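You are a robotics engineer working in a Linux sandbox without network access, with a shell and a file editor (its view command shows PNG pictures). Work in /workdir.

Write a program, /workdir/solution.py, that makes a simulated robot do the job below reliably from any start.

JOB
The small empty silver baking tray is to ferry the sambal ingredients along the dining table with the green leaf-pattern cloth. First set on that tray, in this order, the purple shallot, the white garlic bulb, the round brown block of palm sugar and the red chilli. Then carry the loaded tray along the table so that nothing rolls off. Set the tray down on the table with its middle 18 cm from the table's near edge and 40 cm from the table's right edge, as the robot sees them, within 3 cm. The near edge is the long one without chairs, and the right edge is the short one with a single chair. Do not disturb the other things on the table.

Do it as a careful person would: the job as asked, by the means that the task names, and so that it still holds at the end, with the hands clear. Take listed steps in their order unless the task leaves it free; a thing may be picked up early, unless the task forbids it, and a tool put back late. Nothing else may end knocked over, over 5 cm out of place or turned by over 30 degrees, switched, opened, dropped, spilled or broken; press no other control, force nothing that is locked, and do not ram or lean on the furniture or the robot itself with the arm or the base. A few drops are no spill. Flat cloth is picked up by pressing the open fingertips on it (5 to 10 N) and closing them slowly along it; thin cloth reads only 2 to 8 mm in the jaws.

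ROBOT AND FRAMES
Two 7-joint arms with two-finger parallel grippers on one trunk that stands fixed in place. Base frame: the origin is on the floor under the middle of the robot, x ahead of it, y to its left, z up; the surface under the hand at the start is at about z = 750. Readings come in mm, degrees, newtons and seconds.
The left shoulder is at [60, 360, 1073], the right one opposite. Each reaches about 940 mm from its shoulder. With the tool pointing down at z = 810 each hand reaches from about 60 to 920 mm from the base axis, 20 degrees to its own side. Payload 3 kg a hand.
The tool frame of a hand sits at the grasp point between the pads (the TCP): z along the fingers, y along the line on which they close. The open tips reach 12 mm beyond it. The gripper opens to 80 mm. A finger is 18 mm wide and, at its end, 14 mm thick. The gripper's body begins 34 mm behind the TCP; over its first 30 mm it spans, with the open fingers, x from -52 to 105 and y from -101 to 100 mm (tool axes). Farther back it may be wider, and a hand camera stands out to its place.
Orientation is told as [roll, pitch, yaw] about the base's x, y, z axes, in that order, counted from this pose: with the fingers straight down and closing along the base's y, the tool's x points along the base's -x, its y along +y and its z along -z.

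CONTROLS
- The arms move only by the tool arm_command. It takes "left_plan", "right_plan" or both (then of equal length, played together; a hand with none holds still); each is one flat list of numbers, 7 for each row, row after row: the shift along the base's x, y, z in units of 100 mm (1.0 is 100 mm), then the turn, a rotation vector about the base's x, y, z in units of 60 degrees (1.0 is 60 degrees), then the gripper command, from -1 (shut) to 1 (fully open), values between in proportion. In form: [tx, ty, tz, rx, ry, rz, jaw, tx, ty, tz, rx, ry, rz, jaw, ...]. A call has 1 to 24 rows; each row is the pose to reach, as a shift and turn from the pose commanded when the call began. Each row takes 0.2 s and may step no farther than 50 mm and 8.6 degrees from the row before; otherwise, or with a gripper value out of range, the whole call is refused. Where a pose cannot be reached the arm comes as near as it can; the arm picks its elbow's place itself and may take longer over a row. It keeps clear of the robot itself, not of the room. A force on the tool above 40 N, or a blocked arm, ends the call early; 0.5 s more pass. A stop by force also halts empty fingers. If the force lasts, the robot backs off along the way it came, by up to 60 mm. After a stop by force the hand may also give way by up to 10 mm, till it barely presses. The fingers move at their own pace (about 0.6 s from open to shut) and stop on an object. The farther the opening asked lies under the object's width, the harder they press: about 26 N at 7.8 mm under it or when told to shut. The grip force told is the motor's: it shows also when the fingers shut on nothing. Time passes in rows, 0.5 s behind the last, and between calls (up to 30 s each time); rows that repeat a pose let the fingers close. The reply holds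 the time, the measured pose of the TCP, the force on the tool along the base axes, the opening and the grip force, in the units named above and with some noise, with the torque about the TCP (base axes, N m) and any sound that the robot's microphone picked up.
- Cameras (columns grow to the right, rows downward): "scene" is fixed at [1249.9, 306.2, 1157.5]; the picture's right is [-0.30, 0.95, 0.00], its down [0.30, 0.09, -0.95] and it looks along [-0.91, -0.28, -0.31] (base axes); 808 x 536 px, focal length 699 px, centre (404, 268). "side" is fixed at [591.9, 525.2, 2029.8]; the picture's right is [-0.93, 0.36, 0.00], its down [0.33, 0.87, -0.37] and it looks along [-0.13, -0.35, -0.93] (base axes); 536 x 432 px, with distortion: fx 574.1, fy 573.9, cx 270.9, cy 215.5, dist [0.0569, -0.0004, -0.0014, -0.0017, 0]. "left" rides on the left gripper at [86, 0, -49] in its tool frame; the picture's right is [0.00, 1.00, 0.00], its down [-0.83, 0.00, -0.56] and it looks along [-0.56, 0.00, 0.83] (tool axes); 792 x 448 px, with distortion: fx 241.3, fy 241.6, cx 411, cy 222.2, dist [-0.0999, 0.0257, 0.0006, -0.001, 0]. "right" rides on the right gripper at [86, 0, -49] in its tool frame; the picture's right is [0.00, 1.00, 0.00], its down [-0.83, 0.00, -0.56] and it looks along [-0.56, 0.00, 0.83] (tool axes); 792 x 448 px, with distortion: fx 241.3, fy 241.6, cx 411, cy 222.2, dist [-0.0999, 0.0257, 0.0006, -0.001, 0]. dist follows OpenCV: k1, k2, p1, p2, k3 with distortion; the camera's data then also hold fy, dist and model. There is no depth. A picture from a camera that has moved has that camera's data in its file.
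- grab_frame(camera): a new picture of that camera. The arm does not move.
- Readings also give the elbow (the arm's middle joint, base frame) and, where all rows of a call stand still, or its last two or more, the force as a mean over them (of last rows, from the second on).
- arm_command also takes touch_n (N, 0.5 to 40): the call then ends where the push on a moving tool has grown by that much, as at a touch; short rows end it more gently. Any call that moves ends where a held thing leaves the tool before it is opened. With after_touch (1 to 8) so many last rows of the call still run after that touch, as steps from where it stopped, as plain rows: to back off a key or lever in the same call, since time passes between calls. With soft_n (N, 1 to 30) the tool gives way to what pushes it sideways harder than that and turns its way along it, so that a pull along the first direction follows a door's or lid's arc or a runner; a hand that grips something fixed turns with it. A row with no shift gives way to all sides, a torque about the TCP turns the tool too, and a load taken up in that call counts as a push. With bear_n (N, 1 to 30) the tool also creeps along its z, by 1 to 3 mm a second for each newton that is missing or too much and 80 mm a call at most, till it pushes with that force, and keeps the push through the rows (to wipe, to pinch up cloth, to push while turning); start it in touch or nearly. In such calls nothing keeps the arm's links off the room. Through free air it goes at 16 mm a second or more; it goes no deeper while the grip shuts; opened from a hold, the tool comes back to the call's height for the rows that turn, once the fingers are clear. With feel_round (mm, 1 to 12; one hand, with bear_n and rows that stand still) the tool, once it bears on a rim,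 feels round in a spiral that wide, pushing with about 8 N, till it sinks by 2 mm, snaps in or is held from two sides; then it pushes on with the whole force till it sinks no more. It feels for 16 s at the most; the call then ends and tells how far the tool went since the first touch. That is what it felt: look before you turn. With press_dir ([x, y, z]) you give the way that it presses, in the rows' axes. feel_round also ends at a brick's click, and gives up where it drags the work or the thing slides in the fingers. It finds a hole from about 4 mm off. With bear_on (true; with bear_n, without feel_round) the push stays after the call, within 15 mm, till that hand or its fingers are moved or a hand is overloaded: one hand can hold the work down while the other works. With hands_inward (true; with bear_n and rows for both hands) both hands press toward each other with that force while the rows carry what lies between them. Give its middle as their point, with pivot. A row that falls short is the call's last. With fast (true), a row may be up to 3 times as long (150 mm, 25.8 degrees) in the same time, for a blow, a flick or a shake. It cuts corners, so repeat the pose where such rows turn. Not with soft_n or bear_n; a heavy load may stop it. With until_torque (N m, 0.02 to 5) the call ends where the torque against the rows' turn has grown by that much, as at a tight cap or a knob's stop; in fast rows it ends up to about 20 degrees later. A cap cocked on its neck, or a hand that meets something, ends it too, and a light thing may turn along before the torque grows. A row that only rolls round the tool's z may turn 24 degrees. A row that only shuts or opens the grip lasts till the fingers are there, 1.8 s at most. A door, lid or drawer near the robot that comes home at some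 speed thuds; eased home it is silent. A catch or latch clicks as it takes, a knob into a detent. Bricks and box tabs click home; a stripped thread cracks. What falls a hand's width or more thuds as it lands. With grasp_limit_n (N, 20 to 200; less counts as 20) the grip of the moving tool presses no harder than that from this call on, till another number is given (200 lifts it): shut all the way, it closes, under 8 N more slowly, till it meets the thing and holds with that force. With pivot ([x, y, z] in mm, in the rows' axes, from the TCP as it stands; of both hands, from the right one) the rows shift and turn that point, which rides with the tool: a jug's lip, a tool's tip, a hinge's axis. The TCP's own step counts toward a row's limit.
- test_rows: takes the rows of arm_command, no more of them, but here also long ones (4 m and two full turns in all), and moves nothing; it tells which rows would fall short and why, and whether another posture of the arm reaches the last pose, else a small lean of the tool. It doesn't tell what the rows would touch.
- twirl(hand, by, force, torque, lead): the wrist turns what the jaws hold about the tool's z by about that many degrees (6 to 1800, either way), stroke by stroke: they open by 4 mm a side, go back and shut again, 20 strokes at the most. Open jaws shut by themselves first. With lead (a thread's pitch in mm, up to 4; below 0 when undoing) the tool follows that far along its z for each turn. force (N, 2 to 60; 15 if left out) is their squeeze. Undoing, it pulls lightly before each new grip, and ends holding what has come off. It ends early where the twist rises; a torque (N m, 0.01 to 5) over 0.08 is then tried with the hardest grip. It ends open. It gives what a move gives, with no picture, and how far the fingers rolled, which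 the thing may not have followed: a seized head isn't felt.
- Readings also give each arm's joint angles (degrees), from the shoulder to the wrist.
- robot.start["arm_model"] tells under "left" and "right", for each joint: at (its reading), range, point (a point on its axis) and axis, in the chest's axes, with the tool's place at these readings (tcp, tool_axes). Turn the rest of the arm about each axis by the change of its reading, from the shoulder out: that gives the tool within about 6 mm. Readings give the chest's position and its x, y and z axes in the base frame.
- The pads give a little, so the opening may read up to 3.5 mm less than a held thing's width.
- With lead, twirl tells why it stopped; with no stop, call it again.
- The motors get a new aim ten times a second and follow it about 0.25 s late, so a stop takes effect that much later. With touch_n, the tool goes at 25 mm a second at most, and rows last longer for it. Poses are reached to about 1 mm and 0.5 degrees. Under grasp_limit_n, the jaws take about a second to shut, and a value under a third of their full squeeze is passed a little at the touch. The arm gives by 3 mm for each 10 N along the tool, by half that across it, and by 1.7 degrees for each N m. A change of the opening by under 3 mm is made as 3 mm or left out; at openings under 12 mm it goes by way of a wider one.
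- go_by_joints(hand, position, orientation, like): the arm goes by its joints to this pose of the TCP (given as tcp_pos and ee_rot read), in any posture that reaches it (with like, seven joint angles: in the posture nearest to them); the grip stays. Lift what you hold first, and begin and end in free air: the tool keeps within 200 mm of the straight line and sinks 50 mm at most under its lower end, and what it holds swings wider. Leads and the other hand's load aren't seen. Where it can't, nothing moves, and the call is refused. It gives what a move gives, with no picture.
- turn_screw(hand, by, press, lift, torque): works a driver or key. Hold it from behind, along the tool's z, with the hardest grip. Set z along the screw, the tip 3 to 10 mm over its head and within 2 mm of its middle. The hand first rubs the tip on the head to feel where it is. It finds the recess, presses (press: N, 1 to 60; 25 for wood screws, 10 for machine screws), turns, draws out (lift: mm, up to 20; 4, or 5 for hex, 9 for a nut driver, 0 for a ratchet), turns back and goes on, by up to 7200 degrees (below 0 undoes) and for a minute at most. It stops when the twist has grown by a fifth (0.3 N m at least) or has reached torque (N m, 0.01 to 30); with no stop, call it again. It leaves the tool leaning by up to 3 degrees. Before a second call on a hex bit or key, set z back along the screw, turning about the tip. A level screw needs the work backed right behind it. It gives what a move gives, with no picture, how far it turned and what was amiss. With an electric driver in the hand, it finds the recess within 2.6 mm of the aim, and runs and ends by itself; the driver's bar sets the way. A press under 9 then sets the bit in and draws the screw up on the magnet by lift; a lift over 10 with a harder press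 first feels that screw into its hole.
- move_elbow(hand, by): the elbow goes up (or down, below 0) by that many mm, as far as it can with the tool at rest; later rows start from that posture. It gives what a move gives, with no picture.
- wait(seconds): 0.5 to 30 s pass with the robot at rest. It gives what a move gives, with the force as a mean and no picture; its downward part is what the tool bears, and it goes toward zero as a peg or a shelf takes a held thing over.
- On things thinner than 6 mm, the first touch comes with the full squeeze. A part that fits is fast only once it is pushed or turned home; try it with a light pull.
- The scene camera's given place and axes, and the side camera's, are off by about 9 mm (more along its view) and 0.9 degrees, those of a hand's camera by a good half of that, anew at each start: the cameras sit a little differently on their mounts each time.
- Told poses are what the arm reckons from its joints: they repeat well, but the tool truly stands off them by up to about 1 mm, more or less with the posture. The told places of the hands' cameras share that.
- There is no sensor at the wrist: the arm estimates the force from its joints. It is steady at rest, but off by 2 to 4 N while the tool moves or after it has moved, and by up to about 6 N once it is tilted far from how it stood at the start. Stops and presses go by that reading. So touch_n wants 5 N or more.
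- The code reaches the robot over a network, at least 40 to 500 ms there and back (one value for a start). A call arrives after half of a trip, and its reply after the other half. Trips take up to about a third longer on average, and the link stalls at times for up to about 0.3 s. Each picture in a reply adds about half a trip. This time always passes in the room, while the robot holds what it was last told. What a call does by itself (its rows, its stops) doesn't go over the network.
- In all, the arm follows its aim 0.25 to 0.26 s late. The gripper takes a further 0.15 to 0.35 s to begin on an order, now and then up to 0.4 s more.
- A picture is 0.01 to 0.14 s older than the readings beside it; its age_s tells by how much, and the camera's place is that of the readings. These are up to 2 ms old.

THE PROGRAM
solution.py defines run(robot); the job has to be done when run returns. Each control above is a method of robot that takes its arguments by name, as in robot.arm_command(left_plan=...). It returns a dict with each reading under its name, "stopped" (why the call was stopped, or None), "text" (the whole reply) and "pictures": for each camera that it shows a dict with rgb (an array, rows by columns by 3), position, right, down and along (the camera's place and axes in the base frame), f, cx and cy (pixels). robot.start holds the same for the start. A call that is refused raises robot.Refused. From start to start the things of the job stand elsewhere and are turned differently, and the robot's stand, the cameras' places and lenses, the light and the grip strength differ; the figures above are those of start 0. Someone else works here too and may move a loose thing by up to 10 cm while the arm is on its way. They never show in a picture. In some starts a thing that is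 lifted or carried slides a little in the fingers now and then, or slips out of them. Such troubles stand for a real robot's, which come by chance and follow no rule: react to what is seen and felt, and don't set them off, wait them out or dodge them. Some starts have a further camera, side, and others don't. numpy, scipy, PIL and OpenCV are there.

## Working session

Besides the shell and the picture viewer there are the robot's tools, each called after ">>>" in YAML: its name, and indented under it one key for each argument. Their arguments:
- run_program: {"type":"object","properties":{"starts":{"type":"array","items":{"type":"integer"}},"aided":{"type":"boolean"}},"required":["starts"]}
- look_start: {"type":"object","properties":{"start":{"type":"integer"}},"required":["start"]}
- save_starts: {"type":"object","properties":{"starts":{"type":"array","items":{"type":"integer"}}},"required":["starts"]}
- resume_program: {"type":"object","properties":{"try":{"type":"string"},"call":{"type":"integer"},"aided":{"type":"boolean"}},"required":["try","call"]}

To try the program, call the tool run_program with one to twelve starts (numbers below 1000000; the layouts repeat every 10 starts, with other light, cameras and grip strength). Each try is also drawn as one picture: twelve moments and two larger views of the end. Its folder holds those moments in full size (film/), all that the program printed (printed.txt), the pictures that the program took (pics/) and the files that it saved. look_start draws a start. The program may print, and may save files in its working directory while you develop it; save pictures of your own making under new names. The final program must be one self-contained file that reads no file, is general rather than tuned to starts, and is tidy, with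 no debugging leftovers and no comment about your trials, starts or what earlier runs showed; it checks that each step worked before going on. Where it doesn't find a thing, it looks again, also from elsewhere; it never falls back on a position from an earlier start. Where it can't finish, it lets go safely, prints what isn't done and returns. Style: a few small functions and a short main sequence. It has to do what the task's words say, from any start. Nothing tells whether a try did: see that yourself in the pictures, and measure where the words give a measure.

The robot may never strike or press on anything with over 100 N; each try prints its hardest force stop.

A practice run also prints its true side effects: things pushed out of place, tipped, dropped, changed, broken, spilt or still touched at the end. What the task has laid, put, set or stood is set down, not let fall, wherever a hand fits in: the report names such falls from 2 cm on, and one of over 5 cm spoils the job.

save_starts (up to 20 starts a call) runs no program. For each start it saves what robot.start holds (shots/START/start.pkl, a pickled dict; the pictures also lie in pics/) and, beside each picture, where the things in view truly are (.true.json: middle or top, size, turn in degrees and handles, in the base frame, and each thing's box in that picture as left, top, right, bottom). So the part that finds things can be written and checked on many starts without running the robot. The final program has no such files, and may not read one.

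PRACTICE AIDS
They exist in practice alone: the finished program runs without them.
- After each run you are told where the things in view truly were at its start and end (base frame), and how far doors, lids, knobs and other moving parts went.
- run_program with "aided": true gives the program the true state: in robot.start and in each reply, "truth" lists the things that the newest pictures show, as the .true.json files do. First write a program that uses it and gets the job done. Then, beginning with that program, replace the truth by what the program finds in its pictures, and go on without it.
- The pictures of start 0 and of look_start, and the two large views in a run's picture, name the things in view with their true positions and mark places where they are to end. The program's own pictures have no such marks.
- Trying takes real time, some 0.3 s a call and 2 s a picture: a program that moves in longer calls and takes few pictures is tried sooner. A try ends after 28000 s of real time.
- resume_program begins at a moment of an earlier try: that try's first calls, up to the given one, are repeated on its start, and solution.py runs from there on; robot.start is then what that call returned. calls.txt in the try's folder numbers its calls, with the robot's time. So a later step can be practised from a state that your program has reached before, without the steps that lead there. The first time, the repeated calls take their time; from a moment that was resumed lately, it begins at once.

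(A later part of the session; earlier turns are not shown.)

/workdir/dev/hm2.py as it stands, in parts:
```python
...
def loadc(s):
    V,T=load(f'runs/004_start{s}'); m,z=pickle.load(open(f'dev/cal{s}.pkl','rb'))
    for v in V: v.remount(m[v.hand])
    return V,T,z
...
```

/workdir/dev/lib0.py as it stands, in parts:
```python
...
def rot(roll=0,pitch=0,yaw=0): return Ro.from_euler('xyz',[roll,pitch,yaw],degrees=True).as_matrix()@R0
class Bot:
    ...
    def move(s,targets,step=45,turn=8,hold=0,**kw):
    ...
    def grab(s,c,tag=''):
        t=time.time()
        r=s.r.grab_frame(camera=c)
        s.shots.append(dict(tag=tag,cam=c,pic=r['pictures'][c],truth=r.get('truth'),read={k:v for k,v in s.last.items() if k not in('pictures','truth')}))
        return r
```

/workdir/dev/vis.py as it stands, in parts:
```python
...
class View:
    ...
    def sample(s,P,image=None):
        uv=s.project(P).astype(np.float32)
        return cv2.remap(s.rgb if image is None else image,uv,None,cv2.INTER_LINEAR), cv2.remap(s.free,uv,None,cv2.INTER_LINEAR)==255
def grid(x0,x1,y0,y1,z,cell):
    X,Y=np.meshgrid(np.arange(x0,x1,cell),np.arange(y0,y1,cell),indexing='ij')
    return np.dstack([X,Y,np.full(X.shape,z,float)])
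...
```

```bash
cd /workdir; cut -c1-190 runs/005_start0/printed.txt | head -66 | sed 's/stopped in row/row/; s/the force on the tool changed.*/TOUCH/'
```

```text
hover left [539.5, -32.9, 881.0] [0.0, 0.0, 0.1] F [1.0, 0.0, -3.5] [-0.07, -0.1, -0.08] open 51.9 0.1 stop None t 5.9
down left [540.3, -32.9, 767.5] [0.0, 0.0, 0.1] F [0.1, 1.2, -0.2] [-0.18, -0.21, 0.05] open 51.9 0.0 stop None t 9.7
shut left [540.4, -33.0, 767.2] [-0.1, 0.0, 0.1] F [0.7, 2.6, 1.4] [-0.29, -0.06, 0.11] open 29.2 25.8 stop None t 11.3
lift left [540.1, -32.6, 837.1] [0.0, 0.0, 0.1] F [2.0, 1.8, -1.1] [-0.07, -0.02, -0.03] open 29.2 26.2 stop None t 13.0
over left [540.8, 417.2, 836.8] [0.0, 0.0, -0.4] F [1.2, 2.1, -2.3] [-0.13, -0.12, 0.05] open 28.9 25.7 stop None t 17.8
stopped row 10 (left hand): TOUCH
set left [540.9, 418.2, 771.6] [-0.1, 0.2, 0.1] F [-0.2, 2.3, 0.2] [-0.13, -0.16, 0.0] open 28.9 26.1 stop row 10 (left hand): TOUCH
open left [540.9, 418.2, 771.5] [-0.1, 0.2, 0.1] F [-0.4, 1.9, -0.3] [-0.13, -0.17, 0.0] open 43.7 0.1 stop None t 24.5
up left [540.3, 417.9, 900.1] [-0.1, 0.1, 0.1] F [0.0, 1.5, -1.6] [-0.16, -0.2, -0.21] open 43.7 0.0 stop None t 27.3
    shallot [540.0, 422.0, 774.0] -64.0 0
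    cake tin [493.0, 359.0, 761.0] -90.0 0
hover left [655.7, -44.2, 879.7] [0.5, -0.1, -0.2] F [0.9, 0.5, -1.6] [-0.11, 0.07, 0.11] open 69.8 0.2 stop None t 30.9
down left [654.6, -44.4, 769.8] [0.1, 0.3, 0.3] F [2.2, 1.5, -2.2] [-0.13, 0.18, 0.09] open 69.8 0.1 stop None t 34.3
shut left [654.9, -44.2, 769.9] [0.2, -0.1, 0.3] F [-0.6, 2.0, -0.9] [-0.13, -0.18, 0.12] open 47.6 25.7 stop None t 36.3
lift left [654.8, -43.7, 839.8] [0.0, 0.3, -0.2] F [0.9, 2.9, -2.6] [-0.32, -0.07, 0.04] open 47.6 25.6 stop None t 38.0
over left [534.9, 309.4, 840.5] [-0.3, -0.1, 0.2] F [0.8, -0.8, -1.2] [0.14, -0.12, 0.11] open 47.6 25.8 stop None t 42.1
stopped row 9 (left hand): TOUCH
set left [535.3, 310.3, 774.0] [0.2, -0.1, -0.1] F [1.3, 1.9, -1.3] [-0.24, 0.14, 0.07] open 47.6 25.8 stop row 9 (left hand): TOUCH
open left [535.3, 310.3, 774.0] [0.2, -0.1, -0.1] F [1.3, 1.9, -1.1] [-0.23, 0.14, 0.07] open 62.4 0.1 stop None t 47.7
up left [534.4, 309.2, 899.9] [-0.2, -0.1, 0.3] F [0.8, 0.7, -1.1] [-0.18, -0.03, 0.09] open 62.4 0.1 stop None t 50.5
    garlic bulb [535.0, 310.0, 778.0] 147.0 0
    cake tin [493.0, 359.0, 761.0] -90.0 0
hover left [573.7, 110.6, 879.6] [0.2, 0.3, 0.1] F [1.1, 2.9, -1.8] [-0.25, -0.04, 0.0] open 80.0 0.1 stop None t 52.9
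down left [572.9, 110.3, 779.6] [0.2, 0.0, 0.1] F [0.4, 1.8, -1.8] [-0.14, -0.11, 0.19] open 80.0 0.2 stop None t 56.1
shut left [572.9, 110.4, 779.7] [0.2, 0.0, 0.1] F [0.8, 1.5, -1.9] [-0.12, -0.1, 0.18] open 58.5 25.4 stop None t 58.1
lift left [572.6, 110.0, 849.2] [0.2, 0.0, 0.1] F [3.0, 3.2, -4.8] [-0.25, 0.25, 0.04] open 58.5 26.5 stop None t 59.8
over left [497.9, 367.8, 850.2] [-0.3, 0.3, -89.9] F [0.0, -0.5, -4.0] [0.07, -0.15, 0.03] open 58.5 25.9 stop None t 63.2
stopped row 9 (left hand): TOUCH
set left [498.1, 368.5, 784.0] [0.0, -0.1, -90.3] F [-0.9, 2.2, -2.6] [-0.23, -0.37, 0.18] open 58.5 25.8 stop row 9 (left hand): TOUCH
open left [498.1, 368.5, 784.0] [0.0, -0.1, -90.3] F [-0.8, 2.2, -2.9] [-0.26, -0.33, 0.19] open 72.5 0.0 stop None t 68.8
up left [497.0, 367.9, 899.7] [0.0, -0.2, -90.3] F [0.2, 1.2, -2.6] [-0.07, -0.28, -0.11] open 72.5 0.2 stop None t 71.4
    palm sugar block [498.0, 369.0, 776.0] 47.0 0
    cake tin [493.0, 359.0, 761.0] -90.0 0
hover right [477.7, -248.8, 880.3] [-0.2, -0.1, 11.0] F [0.5, -0.8, 1.2] [-0.04, 0.2, -0.1] open 35.5 0.2 stop None t 75.2
down right [478.7, -249.0, 763.7] [0.4, 0.0, 11.1] F [0.9, 1.0, 2.9] [-0.06, 0.18, -0.03] open 35.5 0.0 stop None t 78.6
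shut right [478.7, -249.1, 763.8] [0.4, 0.0, 11.1] F [0.8, 0.9, 3.2] [-0.06, 0.18, -0.03] open 11.3 25.4 stop None t 80.1
lift right [478.0, -249.7, 833.7] [-0.1, 0.3, 11.0] F [2.8, 0.5, -1.3] [-0.12, 0.13, 0.0] open 10.9 26.3 stop None t 81.8
over right [443.8, 348.7, 833.3] [0.2, 0.0, 89.0] F [1.9, -0.1, 0.7] [-0.04, 0.12, -0.05] open 10.9 26.2 stop None t 88.6
set right [439.9, 349.0, 791.3] [-0.3, -0.3, 89.4] F [2.0, -0.6, 1.0] [0.1, 0.21, -0.03] open 10.9 26.1 stop None t 96.7
open right [439.9, 349.0, 791.2] [-0.3, -0.3, 89.4] F [2.0, -0.6, 1.1] [0.09, 0.21, -0.01] open 28.1 0.1 stop None t 98.2
up right [440.8, 352.6, 865.6] [0.1, -0.3, 89.9] F [1.1, 0.8, 0.8] [-0.15, 0.16, 0.1] open 28.1 0.1 stop None t 100.5
    chilli [439.0, 348.0, 762.0] 96.0 0
    cake tin [493.0, 359.0, 761.0] -90.0 0
goal [ 603. -227.  750.]
0 every row is in reach
5 every row is in reach
10 every row is in reach
15 every row is in reach
20 every row is in reach
hover left [492.5, 457.0, 849.7] [-14.8, 0.0, -0.1] F [1.7, 2.3, -0.6] [-0.32, 0.04, 0.06] open 24.2 0.1 stop None t 112.9
hover right [495.0, 259.8, 850.1] [15.0, 0.3, -0.2] F [2.4, 1.5, -0.9] [-0.17, 0.37, 0.24] open 24.2 0.2 stop None t 112.9
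near left [493.1, 457.0, 789.9] [-14.8, 0.0, -0.1] F [1.8, 2.1, -1.1] [-0.43, 0.1, 0.07] open 24.2 0.0 stop None t 115.9
near right [491.1, 261.7, 789.0] [15.1, -0.2, -0.2] F [1.4, -1.1, -0.9] [0.05, 0.23, 0.15] open 24.2 0.0 stop None t 115.9
down left [492.5, 456.8, 769.2] [-15.3, -0.1, -0.1] F [3.2, 0.9, -0.5] [-0.04, 0.09, -0.02] open 24.2 0.0 stop None t 118.0
down right [493.3, 260.7, 770.1] [15.1, -0.2, 0.3] F [0.8, 0.8, -0.2] [-0.02, 0.17, 0.13] open 24.2 0.0 stop None t 118.0
shut left [492.7, 458.0, 769.1] [-14.6, -0.1, 0.0] F [0.9, 4.5, 0.6] [0.27, -0.14, 0.03] open 7.0 26.0 stop None t 119.7
shut right [493.5, 259.5, 769.5] [14.4, -0.1, 0.2] F [2.9, -1.4, -0.5] [-0.39, 0.25, 0.19] open 6.6 26.2 stop None t 119.7
    cake tin [493.0, 359.0, 761.0] -90.0 0
lift left [492.8, 458.4, 805.3] [-14.5, -0.1, 0.0] F [0.9, 8.9, -4.3] [0.0, 0.05, -0.05] open 7.0 26.2 stop None t 122.8
lift right [492.9, 260.0, 803.1] [14.6, 0.0, 0.0] F [0.9, -6.1, -3.3] [-0.5, 0.04, 0.05] open 6.6 26.0 stop None t 122.8
    shallot [540.0, 421.0, 810.0] -64.0 1
    garlic bulb [535.0, 311.0, 812.0] 147.0 1
    palm sugar block [498.0, 369.0, 811.0] 46.0 1
    chilli [439.0, 349.0, 797.0] 96.0 1
    cake tin [493.0, 359.0, 796.0] -90.0 1
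carry left [603.9, -127.4, 803.0] [-14.5, 0.1, 0.0] F [-0.7, 14.5, -4.0] [0.15, 0.04, -0.08] open 7.4 26.3 stop None t 133.3
```

View /workdir/runs/005_start0/film.png

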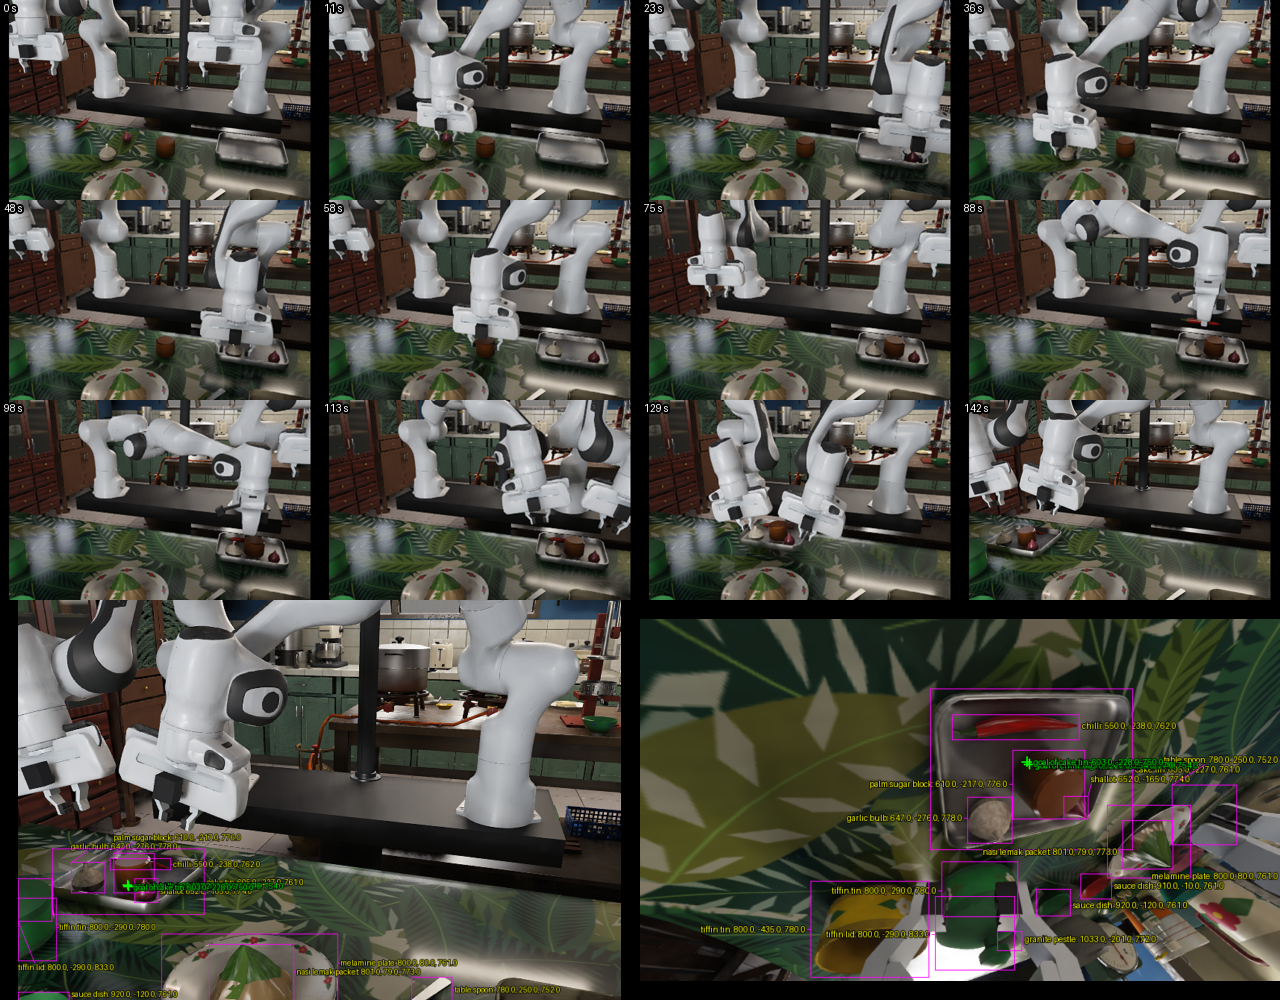

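```bash
cd /workdir; sed -n 60,72p runs/005_start0/calls.txt; cat dev/lib0.py > solution.py; cat >> solution.py <<'E'
def run(robot):
    b=Bot(robot); T={}
    def upd():
        for t in b.grab('scene')['truth']:
            if 'centre' in t: T[t['name']]=t
    def show(tag,h):
        L=b.last; print(tag,h,L[h+'_tcp_pos'],L[h+'_ee_rot'],'F',L[h+'_ft_force'],'open',L[h+'_opening'],'stop',bool(L['stopped']))
    def st(*ns):
        for n in ns: print('   ',n,T[n]['centre'],T[n]['yaw'],T[n]['tilt'])
    def grip(hs,w,**kw):
        for h in hs: b.jaw[h]=w/40-1
        b.last=robot.arm_command(**{h+'_plan':[0,0,0,0,0,0,b.jaw[h]]*2 for h in hs},**kw)
    def shift(hs,d,n,**kw):
        b.last=robot.arm_command(**{h+'_plan':[float(v) for k in range(1,n+1) for v in [*(np.array(d)*k/n/100),0,0,0,b.jaw[h]]] for h in hs},**kw)
    b.last=robot.wait(seconds=0.5)
    upd(); tray=np.array(T['cake tin']['centre'])
    b.jaw={'left':24/40-1,'right':24/40-1}
    H=['left','right']
    def sb(t): show(t,'left'); show(t,'right')
    for roll,z in ((15,769),(8,769),(3,769),(0,769)):
        def both(c,z): return {'left':([c[0],c[1]+98.5,z],rot(-roll)),'right':([c[0],c[1]-98.5,z],rot(roll))}
        print('roll',roll)
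        b.move(both(tray,850 if roll==15 else 800)); sb('hover')
        if abs(b.last['left_tcp_pos'][1]-b.last['right_tcp_pos'][1]-197)>5: break
        b.move(both(tray,z),step=5,touch_n=7)
        grip(H,0); sb('shut')
        shift(H,[0,0,35],8); sb('lift'); upd(); st('cake tin')
        shift(H,[0,-300,0],20);shift(H,[0,300,0],20); sb('back'); upd(); st('cake tin')
        shift(H,[0,0,-36],20,touch_n=6); sb('set')
        grip(H,24); shift(H,[0,0,30],4); upd(); st('cake tin'); tray=np.array(T['cake tin']['centre'])
    b.move({'left':([tray[0],tray[1]+120,900],rot(0)),'right':([tray[0],tray[1]-120,900],rot(0))})
    b.move({'right':([450,-450,1000],rot(0,15))})
    print('one hand')
    p=[tray[0],tray[1]+98.5]
    b.move({'left':([*p,800],rot(0))}); b.move({'left':([*p,769],rot(0))},step=5,touch_n=7); grip(['left'],0); show('shut','left')
    shift(['left'],[0,0,35],8); show('lift','left'); upd(); st('cake tin'); b.grab('scene')
    shift(['left'],[0,0,-35],20); grip(['left'],24)
E
```

```text
60 100.5 s arm_command
61 100.7 s grab_frame
62 101.0 s grab_frame
63 107.0 s arm_command
64 107.2 s test_rows
65 107.4 s test_rows
66 107.6 s test_rows
67 107.8 s test_rows
68 108.0 s test_rows
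69 112.9 s arm_command
70 113.1 s grab_frame
71 113.5 s grab_frame
72 115.9 s arm_command
```

>>> resume_program:
  try: "runs/005_start0"
  call: 63
  aided: true

```text
start 0: the program ran to its end; ended at 223 s after 60 calls; force stops 1, the hardest at 49 N; side effects: chilli was let fall 2 cm into its place; picture: runs/006_start0/film.png
truly, at the start (base frame, mm): shallot middle [540.0, -33.0, 770.0], turned -61.0 degrees; cake tin top [493.0, 358.0, 754.0], turned -90.0 degrees; garlic bulb middle [655.0, -44.0, 774.0], turned 148.0 degrees; palm sugar block middle [573.0, 110.0, 772.0], turned 137.0 degrees; chilli middle [478.0, -249.0, 758.0], turned 11.0 degrees; cake tin middle [493.0, 358.0, 761.0], turned -90.0 degrees; dining table top [850.0, 73.0, 750.0], turned -90.0 degrees; tiffin lid middle [800.0, -290.0, 833.0], turned -90.0 degrees; tiffin tin middle [800.0, -290.0, 780.0], turned -90.0 degrees; tiffin tin middle [800.0, -435.0, 780.0], turned -90.0 degrees; table spoon middle [780.0, 250.0, 752.0], turned -30.0 degrees; tea spoon middle [745.0, 410.0, 756.0], turned -65.0 degrees; nasi lemak packet middle [801.0, 79.0, 773.0]; melamine plate middle [800.0, 80.0, 761.0], turned -90.0 degrees; sauce dish middle [920.0, -120.0, 761.0], turned -90.0 degrees; tea spoon middle [745.0, 520.0, 756.0], turned -65.0 degrees
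truly, at the end (base frame, mm): shallot middle [537.0, 498.0, 774.0], turned -63.0 degrees; cake tin top [491.0, 434.0, 754.0], turned -90.0 degrees; garlic bulb middle [532.0, 386.0, 778.0], turned 148.0 degrees; palm sugar block middle [496.0, 444.0, 776.0], turned 47.0 degrees; chilli middle [434.0, 423.0, 762.0], turned 98.0 degrees; cake tin middle [491.0, 434.0, 761.0], turned -90.0 degrees; dining table top [850.0, 73.0, 750.0], turned -90.0 degrees; tea spoon middle [745.0, 520.0, 756.0], turned -65.0 degrees; tea spoon middle [745.0, 630.0, 756.0], turned -65.0 degrees; tea spoon middle [745.0, 410.0, 756.0], turned -65.0 degrees; coffee tray middle [820.0, 530.0, 761.0], turned -90.0 degrees; coffee cup middle [856.0, 440.0, 789.0], turned 180.0 degrees; coffee cup middle [856.0, 640.0, 789.0], turned 180.0 degrees; table spoon middle [780.0, 250.0, 752.0], turned -30.0 degrees; tiffin tin middle [800.0, -435.0, 780.0], turned -90.0 degrees; tiffin lid middle [800.0, -290.0, 833.0], turned -90.0 degrees
.9, 774.7] [-8.2, -0.8, -0.2] F [0.3, 1.8, -5.2] open 5.5 stop True
set right [492.7, 263.1, 776.0] [8.8, -0.4, -0.2] F [0.8, 0.5, -0.4] open 4.3 stop True
    cake tin [492.0, 362.0, 761.0] -90.0 0
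roll 3
hover left [492.3, 460.7, 799.4] [-3.1, 0.1, -0.2] F [1.9, 0.5, -1.6] open 23.4 stop False
hover right [492.7, 262.9, 800.1] [3.1, -0.2, -0.2] F [0.6, 2.2, -0.5] open 24.2 stop False
shut left [492.1, 460.5, 769.2] [-3.3, -0.2, 0.3] F [4.7, 15.2, 1.7] open 4.7 stop False
shut right [492.0, 264.0, 769.2] [3.1, 0.1, -0.1] F [-2.6, -16.4, 0.3] open 4.7 stop False
lift left [491.9, 460.0, 804.1] [-4.2, -0.2, 0.2] F [1.2, -6.6, -4.6] open 4.7 stop False
lift right [492.2, 263.7, 802.5] [3.6, -0.1, 0.1] F [2.8, 7.0, -3.9] open 4.3 stop False
    cake tin [492.0, 362.0, 795.0] -90.0 1
back left [491.0, 529.6, 801.9] [-3.6, 0.0, -0.5] F [-1.5, -18.5, -1.8] open 4.3 stop False
back right [487.0, 333.1, 802.7] [3.2, -0.1, -0.2] F [4.6, 19.1, -1.3] open 4.7 stop False
    cake tin [489.0, 431.0, 793.0] -91.0 2
set left [490.4, 528.7, 799.2] [-3.7, 0.2, -0.8] F [-1.3, 3.4, -2.7] open 4.3 stop True
set right [485.8, 332.1, 799.0] [2.8, -0.2, -0.5] F [-0.3, -2.5, -1.5] open 4.3 stop True
    cake tin [490.0, 433.0, 761.0] -90.0 0
roll 0
hover left [490.1, 532.9, 800.5] [-1.0, -0.2, 0.5] F [2.6, 9.5, 0.3] open 24.2 stop False
hover right [489.0, 332.4, 823.1] [2.8, -0.3, 0.1] F [2.1, -4.9, -5.1] open 24.2 stop False
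shut left [490.6, 532.8, 794.9] [-1.1, -0.2, 0.2] F [2.4, 6.8, -1.0] open 0.0 stop False
shut right [489.2, 332.4, 817.6] [2.8, -0.6, 0.0] F [-1.7, -7.5, -2.2] open 0.0 stop False
lift left [490.5, 533.1, 829.9] [-1.1, -0.2, 0.2] F [2.1, 9.0, -1.8] open 0.0 stop False
lift right [489.2, 333.0, 852.8] [2.8, -0.6, 0.0] F [-1.7, -6.6, -1.8] open 0.0 stop False
    cake tin [490.0, 433.0, 761.0] -90.0 0
back left [490.0, 532.0, 829.6] [-1.0, -0.2, 0.0] F [0.9, 5.3, -1.1] open 0.0 stop False
back right [488.9, 331.2, 854.4] [2.9, -0.2, -0.3] F [0.4, -6.8, -0.2] open 0.0 stop False
    cake tin [490.0, 433.0, 761.0] -90.0 0
set left [490.2, 532.2, 815.6] [-1.1, -0.4, 0.2] F [1.0, 6.6, -1.9] open 0.0 stop True
set right [490.5, 332.6, 840.4] [3.4, -0.4, -0.3] F [1.3, -4.9, 0.2] open 0.0 stop True
    cake tin [490.0, 433.0, 761.0] -90.0 0
one hand
shut left [489.5, 531.7, 768.7] [0.0, -0.2, 0.1] F [0.6, 1.0, -0.8] open 3.9 stop False
lift left [489.6, 532.5, 803.9] [-0.2, -0.2, 0.2] F [1.6, 2.0, -5.6] open 4.3 stop False
    cake tin [491.0, 435.0, 791.0] -90.0 3
```

```bash
cd /workdir; cut -c1-170 runs/006_start0/printed.txt | head -30; tail -4 runs/006_start0/printed.txt | cut -c1-200
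```

```text
roll 15
hover left [492.3, 457.3, 850.0] [-14.7, -0.1, -0.4] F [0.2, 1.1, 0.1] open 24.2 stop False
hover right [495.0, 259.2, 850.0] [15.0, 0.2, -0.1] F [-0.5, 1.0, -0.7] open 24.2 stop False
shut left [493.6, 458.4, 768.9] [-14.5, -0.2, 0.1] F [1.3, 4.4, -2.5] open 7.0 stop False
shut right [491.8, 260.4, 768.0] [14.3, 0.2, 0.0] F [0.0, -1.4, 0.1] open 7.0 stop False
lift left [493.5, 458.2, 803.0] [-14.4, -0.2, 0.0] F [2.1, 5.7, -5.1] open 7.0 stop False
lift right [491.4, 260.1, 801.9] [14.3, 0.2, 0.0] F [1.3, -3.9, -3.4] open 7.0 stop False
    cake tin [493.0, 359.0, 795.0] -90.0 0
back left [493.6, 459.5, 803.0] [-14.4, -0.4, 0.0] F [0.5, 9.2, -2.6] open 7.4 stop False
back right [491.3, 260.1, 803.1] [14.6, 0.2, -0.2] F [2.7, -6.8, 0.5] open 4.3 stop False
    cake tin [493.0, 360.0, 791.0] -90.0 3
set left [494.0, 459.0, 775.6] [-14.0, -0.4, 0.0] F [0.7, 4.9, -4.4] open 7.0 stop True
set right [491.9, 259.4, 778.1] [14.7, -0.2, -0.1] F [0.2, -4.2, -0.7] open 4.3 stop True
    cake tin [493.0, 362.0, 761.0] -90.0 0
roll 8
hover left [493.5, 461.1, 799.6] [-7.9, 0.3, 0.2] F [0.8, 0.9, -1.2] open 24.2 stop False
hover right [493.7, 262.7, 799.8] [7.7, 0.0, -0.1] F [0.0, -0.5, -0.3] open 24.6 stop False
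shut left [493.0, 460.4, 769.4] [-7.5, -0.3, 0.0] F [1.1, 2.8, -3.1] open 5.1 stop False
shut right [492.9, 263.4, 769.1] [7.7, 0.2, -0.1] F [2.8, -2.8, -1.0] open 5.1 stop False
lift left [493.1, 460.5, 803.5] [-7.4, -0.3, 0.1] F [1.1, 2.9, -3.3] open 5.1 stop False
lift right [493.1, 263.3, 803.2] [7.6, 0.0, 0.2] F [2.0, -3.1, -3.6] open 5.1 stop False
    cake tin [493.0, 362.0, 795.0] -90.0 0
back left [492.9, 460.6, 804.1] [-8.0, -0.7, -0.1] F [0.9, 3.6, -3.1] open 5.5 stop False
back right [492.1, 263.0, 803.7] [8.3, 0.1, -0.1] F [1.0, -2.8, -2.4] open 4.3 stop False
    cake tin [492.0, 362.0, 792.0] -90.0 2
set left [493.4, 460.9, 774.7] [-8.2, -0.8, -0.2] F [0.3, 1.8, -5.2] open 5.5 stop True
set right [492.7, 263.1, 776.0] [8.8, -0.4, -0.2] F [0.8, 0.5, -0.4] open 4.3 stop True
    cake tin [492.0, 362.0, 761.0] -90.0 0
roll 3
hover left [492.3, 460.7, 799.4] [-3.1, 0.1, -0.2] F [1.9, 0.5, -1.6] open 23.4 stop False
one hand
shut left [489.5, 531.7, 768.7] [0.0, -0.2, 0.1] F [0.6, 1.0, -0.8] open 3.9 stop False
lift left [489.6, 532.5, 803.9] [-0.2, -0.2, 0.2] F [1.6, 2.0, -5.6] open 4.3 stop False
    cake tin [491.0, 435.0, 791.0] -90.0 3
```

View /workdir/runs/006_start0/film.png

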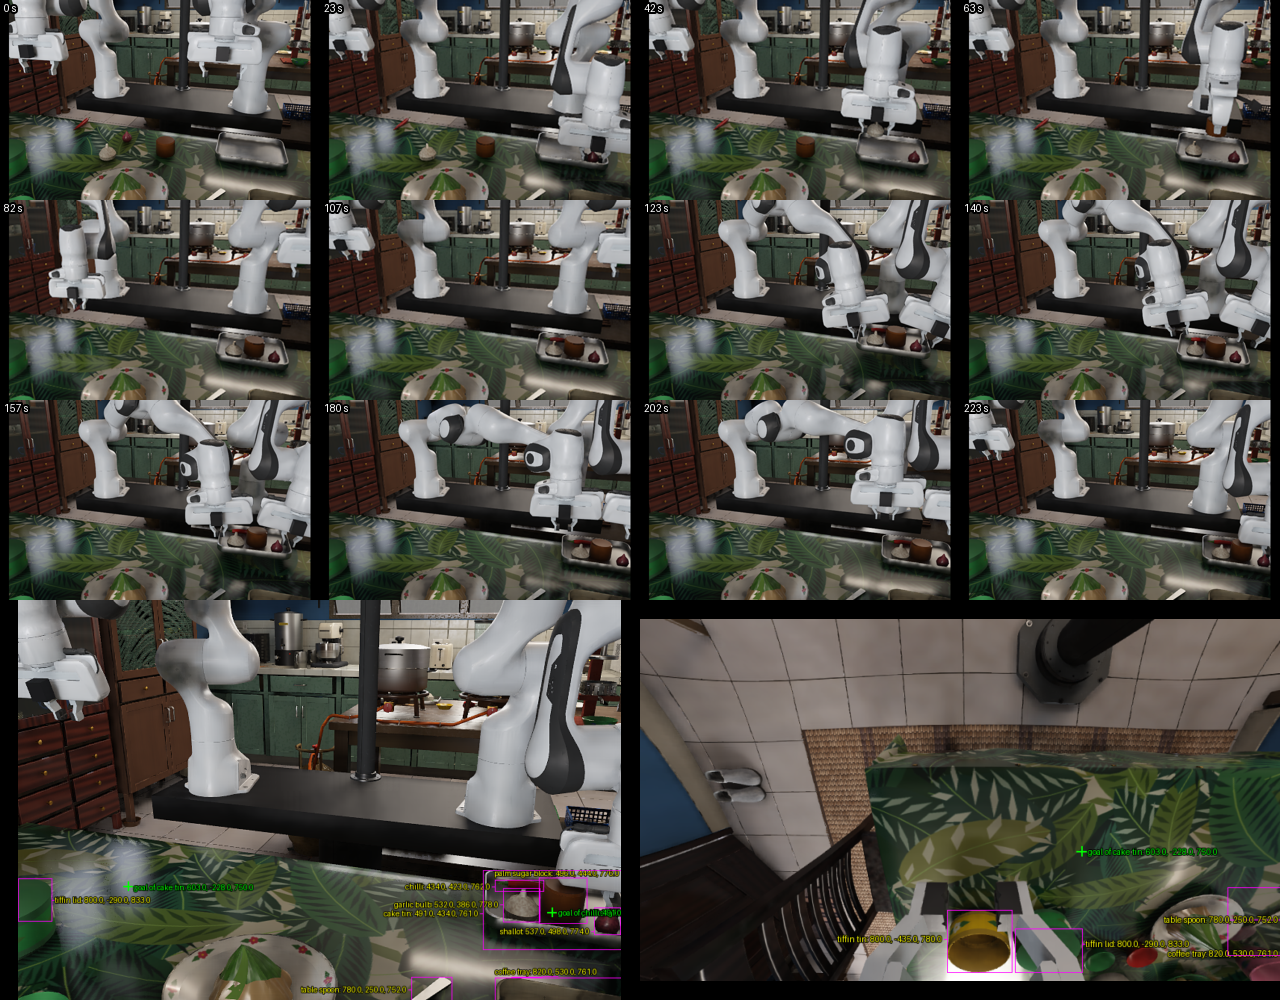

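```bash
cd /workdir; python3 - <<'E'
s=open('solution.py').read()
i=s.index('    for roll,z in')
s=s[:i]+'''    def both(c,z,roll): return {'left':([c[0],c[1]+98.5,z],rot(-roll)),'right':([c[0],c[1]-98.5,z],rot(roll))}
    print('one hand')
    p=[tray[0],tray[1]+98]
    L=['left']
    b.move({'left':([*p,850],rot(0))});b.move({'left':([*p,790],rot(0))}); b.move({'left':([*p,768],rot(0))},step=5,touch_n=7); grip(['left'],0); show('shut','left')
    shift(L,[0,0,35],8); show('lift','left'); upd(); st('cake tin')
    for k in range(2):
        shift(L,[0,-450,0],24); upd(); st('cake tin'); shift(L,[0,450,0],24); show('back','left'); upd(); st('cake tin')
    b.last=robot.wait(seconds=10); upd(); st('cake tin')
    shift(L,[0,0,-37],24,touch_n=6); show('set','left'); upd(); st('cake tin'); grip(L,24); shift(L,[0,0,80],6); upd(); st('cake tin','shallot','garlic bulb','chilli')
    for roll,n in ((10,24),):
        tray=np.array(T['cake tin']['centre'])
        print('roll',roll)
        b.move(both(tray,850,roll)); b.move(both(tray,790,roll))
        b.move(both(tray,767.5,roll),step=5,touch_n=7)
        grip(H,0); sb('shut')
        shift(H,[0,0,35],8); sb('lift'); upd(); st('cake tin')
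        b.last=robot.wait(seconds=10); upd(); st('cake tin')
        for k in range(3):
            shift(H,[0,-150,0],n); sb('go'); upd(); st('cake tin')
        shift(H,[0,450,0],n); sb('back'); upd(); st('cake tin')
        shift(H,[0,0,-36],20,touch_n=6); sb('set')
        grip(H,24); shift(H,[0,0,80],6); upd(); st('cake tin')
'''
open('solution.py','w').write(s)
E
```

```text
(no output)
```

>>> resume_program:
  try: "runs/005_start0"
  call: 63
  aided: true

```text
start 0: the program ran to its end; ended at 217 s after 43 calls; force stops 0; side effects: chilli was let fall 2 cm into its place; picture: runs/007_start0/film.png
truly, at the start (base frame, mm): shallot middle [540.0, -33.0, 770.0], turned -61.0 degrees; cake tin top [493.0, 358.0, 754.0], turned -90.0 degrees; garlic bulb middle [655.0, -44.0, 774.0], turned 148.0 degrees; palm sugar block middle [573.0, 110.0, 772.0], turned 137.0 degrees; chilli middle [478.0, -249.0, 758.0], turned 11.0 degrees; cake tin middle [493.0, 358.0, 761.0], turned -90.0 degrees; dining table top [850.0, 73.0, 750.0], turned -90.0 degrees; tiffin lid middle [800.0, -290.0, 833.0], turned -90.0 degrees; tiffin tin middle [800.0, -290.0, 780.0], turned -90.0 degrees; tiffin tin middle [800.0, -435.0, 780.0], turned -90.0 degrees; table spoon middle [780.0, 250.0, 752.0], turned -30.0 degrees; tea spoon middle [745.0, 410.0, 756.0], turned -65.0 degrees; nasi lemak packet middle [801.0, 79.0, 773.0]; melamine plate middle [800.0, 80.0, 761.0], turned -90.0 degrees; sauce dish middle [920.0, -120.0, 761.0], turned -90.0 degrees; tea spoon middle [745.0, 520.0, 756.0], turned -65.0 degrees
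truly, at the end (base frame, mm): shallot middle [541.0, 420.0, 774.0], turned -64.0 degrees; cake tin top [494.0, 357.0, 754.0], turned -90.0 degrees; garlic bulb middle [536.0, 309.0, 778.0], turned 147.0 degrees; palm sugar block middle [499.0, 367.0, 776.0], turned 46.0 degrees; chilli middle [439.0, 346.0, 762.0], turned 96.0 degrees; cake tin middle [494.0, 357.0, 761.0], turned -90.0 degrees; dining table top [850.0, 73.0, 750.0], turned -90.0 degrees; tea spoon middle [745.0, 410.0, 756.0], turned -65.0 degrees; tea spoon middle [745.0, 520.0, 756.0], turned -65.0 degrees; table spoon middle [780.0, 250.0, 752.0], turned -30.0 degrees; tea spoon middle [745.0, 630.0, 756.0], turned -65.0 degrees; coffee tray middle [820.0, 530.0, 761.0], turned -90.0 degrees; nasi lemak packet middle [801.0, 79.0, 773.0]; melamine plate middle [800.0, 80.0, 761.0], turned -90.0 degrees; coffee cup middle [856.0, 440.0, 789.0], turned 180.0 degrees; coffee cup middle [856.0, 540.0, 789.0], turned 180.0 degrees
one hand
shut left [493.3, 456.9, 768.2] [-0.2, -0.2, 0.1] F [1.7, 1.9, -1.4] open 3.9 stop False
lift left [493.1, 457.3, 803.4] [-0.1, 0.1, 0.0] F [0.3, 0.4, -7.1] open 4.3 stop False
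    cake tin [493.0, 360.0, 791.0] -90.0 3
    cake tin [493.0, -90.0, 791.0] -90.0 3
back left [493.3, 457.0, 803.4] [-0.3, 0.0, 0.1] F [1.8, 0.0, -5.7] open 4.3 stop False
    cake tin [493.0, 360.0, 790.0] -90.0 3
    cake tin [493.0, -90.0, 790.0] -90.0 3
back left [493.9, 457.1, 803.5] [-0.3, -0.1, 0.1] F [-1.2, 1.9, -5.8] open 4.3 stop False
    cake tin [494.0, 360.0, 790.0] -90.0 3
    cake tin [494.0, 360.0, 790.0] -90.0 3
set left [494.3, 456.8, 768.7] [-0.6, -0.2, 0.1] F [-0.2, 0.9, -3.6] open 3.9 stop True
    cake tin [494.0, 359.0, 761.0] -90.0 0
    cake tin [494.0, 358.0, 761.0] -90.0 0
    shallot [541.0, 421.0, 774.0] -64.0 0
    garlic bulb [536.0, 310.0, 778.0] 148.0 0
    chilli [440.0, 347.0, 762.0] 96.0 0
roll 10
shut left [494.1, 456.3, 768.1] [-9.4, -0.1, -0.1] F [1.7, -0.6, -0.9] open 5.9 stop False
shut right [493.1, 259.1, 766.9] [9.3, -0.1, -0.2] F [2.7, 2.8, -0.8] open 5.9 stop False
lift left [494.1, 456.2, 802.3] [-9.4, -0.1, 0.0] F [1.4, 2.4, -2.7] open 5.9 stop False
lift right [493.5, 259.0, 802.3] [9.2, -0.1, -0.1] F [0.3, 2.9, -1.2] open 5.9 stop False
    cake tin [494.0, 357.0, 796.0] -90.0 0
    cake tin [494.0, 357.0, 796.0] -90.0 0
go left [494.1, 306.6, 802.5] [-9.4, 0.0, -0.1] F [1.3, 0.4, -3.2] open 5.9 stop False
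go right [493.4, 109.2, 802.8] [9.5, -0.2, -0.2] F [1.0, 4.3, -2.1] open 5.1 stop False
    cake tin [493.0, 208.0, 794.0] -90.0 1
go left [494.2, 156.8, 803.1] [-9.4, 0.0, -0.1] F [0.8, -1.3, -4.3] open 6.2 stop False
go right [493.2, -40.6, 802.8] [9.5, -0.3, -0.2] F [2.3, 2.9, -2.9] open 5.1 stop False
    cake tin [493.0, 58.0, 794.0] -90.0 1
go left [494.4, 6.8, 803.3] [-9.5, 0.0, -0.1] F [1.0, 0.9, -4.5] open 5.5 stop False
go right [493.0, -190.5, 802.8] [9.5, -0.2, -0.2] F [1.3, 5.1, -0.7] open 5.1 stop False
    cake tin [493.0, -92.0, 792.0] -90.0 1
back left [493.8, 456.7, 803.1] [-9.8, -0.3, -0.1] F [1.6, 1.0, -3.2] open 4.3 stop False
back right [493.4, 258.2, 803.1] [10.2, -0.1, -0.1] F [1.5, -0.8, -3.9] open 5.5 stop False
    cake tin [493.0, 357.0, 790.0] -90.0 1
set left [494.6, 457.0, 777.2] [-10.0, 0.1, -0.1] F [1.5, 0.0, -2.0] open 4.7 stop True
set right [493.5, 258.6, 776.6] [9.8, -0.1, -0.2] F [3.6, 0.7, -2.6] open 5.5 stop True
    cake tin [494.0, 357.0, 761.0] -90.0 0
```

```bash
cd /workdir; cut -c1-170 $(ls -d runs/* | tail -1)/printed.txt
```

```text
one hand
shut left [493.3, 456.9, 768.2] [-0.2, -0.2, 0.1] F [1.7, 1.9, -1.4] open 3.9 stop False
lift left [493.1, 457.3, 803.4] [-0.1, 0.1, 0.0] F [0.3, 0.4, -7.1] open 4.3 stop False
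    cake tin [493.0, 360.0, 791.0] -90.0 3
    cake tin [493.0, -90.0, 791.0] -90.0 3
back left [493.3, 457.0, 803.4] [-0.3, 0.0, 0.1] F [1.8, 0.0, -5.7] open 4.3 stop False
    cake tin [493.0, 360.0, 790.0] -90.0 3
    cake tin [493.0, -90.0, 790.0] -90.0 3
back left [493.9, 457.1, 803.5] [-0.3, -0.1, 0.1] F [-1.2, 1.9, -5.8] open 4.3 stop False
    cake tin [494.0, 360.0, 790.0] -90.0 3
    cake tin [494.0, 360.0, 790.0] -90.0 3
set left [494.3, 456.8, 768.7] [-0.6, -0.2, 0.1] F [-0.2, 0.9, -3.6] open 3.9 stop True
    cake tin [494.0, 359.0, 761.0] -90.0 0
    cake tin [494.0, 358.0, 761.0] -90.0 0
    shallot [541.0, 421.0, 774.0] -64.0 0
    garlic bulb [536.0, 310.0, 778.0] 148.0 0
    chilli [440.0, 347.0, 762.0] 96.0 0
roll 10
shut left [494.1, 456.3, 768.1] [-9.4, -0.1, -0.1] F [1.7, -0.6, -0.9] open 5.9 stop False
shut right [493.1, 259.1, 766.9] [9.3, -0.1, -0.2] F [2.7, 2.8, -0.8] open 5.9 stop False
lift left [494.1, 456.2, 802.3] [-9.4, -0.1, 0.0] F [1.4, 2.4, -2.7] open 5.9 stop False
lift right [493.5, 259.0, 802.3] [9.2, -0.1, -0.1] F [0.3, 2.9, -1.2] open 5.9 stop False
    cake tin [494.0, 357.0, 796.0] -90.0 0
    cake tin [494.0, 357.0, 796.0] -90.0 0
go left [494.1, 306.6, 802.5] [-9.4, 0.0, -0.1] F [1.3, 0.4, -3.2] open 5.9 stop False
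go right [493.4, 109.2, 802.8] [9.5, -0.2, -0.2] F [1.0, 4.3, -2.1] open 5.1 stop False
    cake tin [493.0, 208.0, 794.0] -90.0 1
go left [494.2, 156.8, 803.1] [-9.4, 0.0, -0.1] F [0.8, -1.3, -4.3] open 6.2 stop False
go right [493.2, -40.6, 802.8] [9.5, -0.3, -0.2] F [2.3, 2.9, -2.9] open 5.1 stop False
    cake tin [493.0, 58.0, 794.0] -90.0 1
go left [494.4, 6.8, 803.3] [-9.5, 0.0, -0.1] F [1.0, 0.9, -4.5] open 5.5 stop False
go right [493.0, -190.5, 802.8] [9.5, -0.2, -0.2] F [1.3, 5.1, -0.7] open 5.1 stop False
    cake tin [493.0, -92.0, 792.0] -90.0 1
back left [493.8, 456.7, 803.1] [-9.8, -0.3, -0.1] F [1.6, 1.0, -3.2] open 4.3 stop False
back right [493.4, 258.2, 803.1] [10.2, -0.1, -0.1] F [1.5, -0.8, -3.9] open 5.5 stop False
    cake tin [493.0, 357.0, 790.0] -90.0 1
set left [494.6, 457.0, 777.2] [-10.0, 0.1, -0.1] F [1.5, 0.0, -2.0] open 4.7 stop True
set right [493.5, 258.6, 776.6] [9.8, -0.1, -0.2] F [3.6, 0.7, -2.6] open 5.5 stop True
    cake tin [494.0, 357.0, 761.0] -90.0 0
```

```bash
cd /workdir; cat > dev/col.py <<'E'
import sys; sys.path.insert(0,'dev')
from vis import *
from hm2 import loadc
np.set_printoptions(suppress=True,linewidth=200,precision=2)
N=['shallot','garlic bulb','palm sugar block','chilli','cake tin']
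rad={'shallot':10,'garlic bulb':17,'palm sugar block':20,'chilli':3,'cake tin':55}
pts={n:[] for n in N+['cloth']}
for s in range(10):
    V,T,z=loadc(s)
    ref={}
    ex=T['melamine plate']['centre'][0]+50-427
    G=grid(ex+10,ex+270,-450,450,750,3.)
    keep=np.ones(G.shape[:2],bool)
    for n in N: keep&=np.linalg.norm(G[...,:2]-T[n]['centre'][:2],axis=-1)>(170 if n=='cake tin' else 85)
    for h in('left','right'):
        c=[]
        for v in V:
            if v.hand==h and v.tag=='survey':
                i,o=v.sample(G); c.append(i[o&keep&(np.linalg.norm(G[...,:2]-v.pos[:2],axis=-1)<400)])
        c=np.concatenate(c).astype(float); ref[h]=np.median(c,0)
        print(s,h,ref[h],np.percentile(c,97,axis=0),end=' | ')
    print()
    for v in V:
        i,o=v.sample(G); c=i[o&keep&(np.linalg.norm(G[...,:2]-v.pos[:2],axis=-1)<1.1*(v.pos[2]-750))]; pts['cloth'].append(c[::5])
        for n in N:
            c=np.array(T[n]['centre'])
            if np.linalg.norm(c[:2]-v.pos[:2])>1.1*(v.pos[2]-750): continue
            r=rad[n]; g=grid(c[0]-r,c[0]+r,c[1]-r,c[1]+r,c[2],r/8)
            i,o=v.sample(g); o&=np.linalg.norm(g-c,axis=-1)<r
            pts[n].append(i[o])
img=np.full((700,1500,3),255,np.uint8)
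cols={'cloth':(0,160,0),'cake tin':(120,120,120),'garlic bulb':(255,120,0),'shallot':(200,0,200),'palm sugar block':(0,120,200),'chilli':(0,0,255)}
for n,col in cols.items():
    c=np.concatenate(pts[n]).astype(float)+6
    a,b,l=np.log(c[:,0]/c[:,1]),np.log(c[:,2]/c[:,1]),np.log(c.mean(1))
    print(n,len(c),'r/g',np.percentile(a,[1,5,50,95,99]),'b/g',np.percentile(b,[1,5,50,95,99]),'lum',np.exp(np.percentile(l,[1,5,50,95,99]))-6)
    k=np.random.permutation(len(c))[:30000 if n=='cloth' else 5000]
    for x,y,w in zip(a[k],b[k],l[k]):
        cv2.circle(img,(int(250+x*230),int(250-y*330)),1,col,-1)
        if abs(x)<0.3: cv2.circle(img,(int(1150+x*1100),int(690-(w-3)*260)),1,col,-1)
cv2.line(img,(250,0),(250,700),(0,0,0));cv2.line(img,(0,250),(760,250),(0,0,0));cv2.line(img,(1150,0),(1150,700),(0,0,0))
cv2.imwrite('dev/m1.png',img)
E
python3 dev/col.py
```

```text
0 left [32. 49. 30.] [106. 102.  84.] | 0 right [48. 65. 37.] [121. 123. 102.] | 
1 left [27. 40. 25.] [75. 86. 55.] | 1 right [48. 55. 28.] [113. 107.  86.] | 
2 left [29. 44. 28.] [100. 102.  85.] | 2 right [49. 56. 29.] [113. 107.  87.] | 
3 left [22. 34. 21.] [75. 81. 64.] | 3 right [46. 51. 23.] [102.  95.  75.] | 
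4 left [18. 34. 18.] [72. 68. 54.] | 4 right [36. 53. 27.] [102.  97.  78.] | 
5 left [40. 60. 35.] [102. 109.  89.] | 5 right [43. 54. 29.] [94. 95. 77.] | 
6 left [30. 44. 28.] [106. 107.  88.] | 6 right [50. 59. 30.] [109. 109.  89.] | 
7 left [39. 56. 30.] [107. 103.  85.] | 7 right [52. 60. 31.] [115. 109.  89.] | 
8 left [25. 38. 21.] [97. 92. 72.] | 8 right [49. 57. 29.] [112. 106.  89.] | 
9 left [33. 50. 28.] [97. 97. 80.] | 9 right [48. 51. 25.] [107.  97.  77.] | 
cloth 200871 r/g [-0.64 -0.54 -0.21  0.07  0.1 ] b/g [-0.88 -0.81 -0.38 -0.17 -0.13] lum [ 12.67  18.67  40.    91.67 111.  ]
cake tin 19304 r/g [0.   0.01 0.06 0.1  0.11] b/g [-0.1  -0.08 -0.04  0.03  0.07] lum [ 33.    41.33  73.67 108.33 129.66]
garlic bulb 23617 r/g [0.04 0.06 0.11 0.16 0.18] b/g [-0.21 -0.19 -0.14 -0.09 -0.07] lum [ 77.    94.33 130.33 165.67 181.95]
shallot 27299 r/g [0.34 0.48 0.83 0.99 1.05] b/g [-0.03  0.    0.09  0.17  0.21] lum [ 33.    38.67  57.33  90.33 112.  ]
palm sugar block 24344 r/g [0.29 0.49 0.61 0.69 0.73] b/g [-0.99 -0.87 -0.62 -0.41 -0.2 ] lum [20.33 28.33 44.   57.   92.67]
chilli 24100 r/g [0.48 0.75 1.57 1.86 1.96] b/g [-0.34 -0.29 -0.15 -0.06 -0.02] lum [ 34.67  41.67  54.    93.33 124.67]
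```

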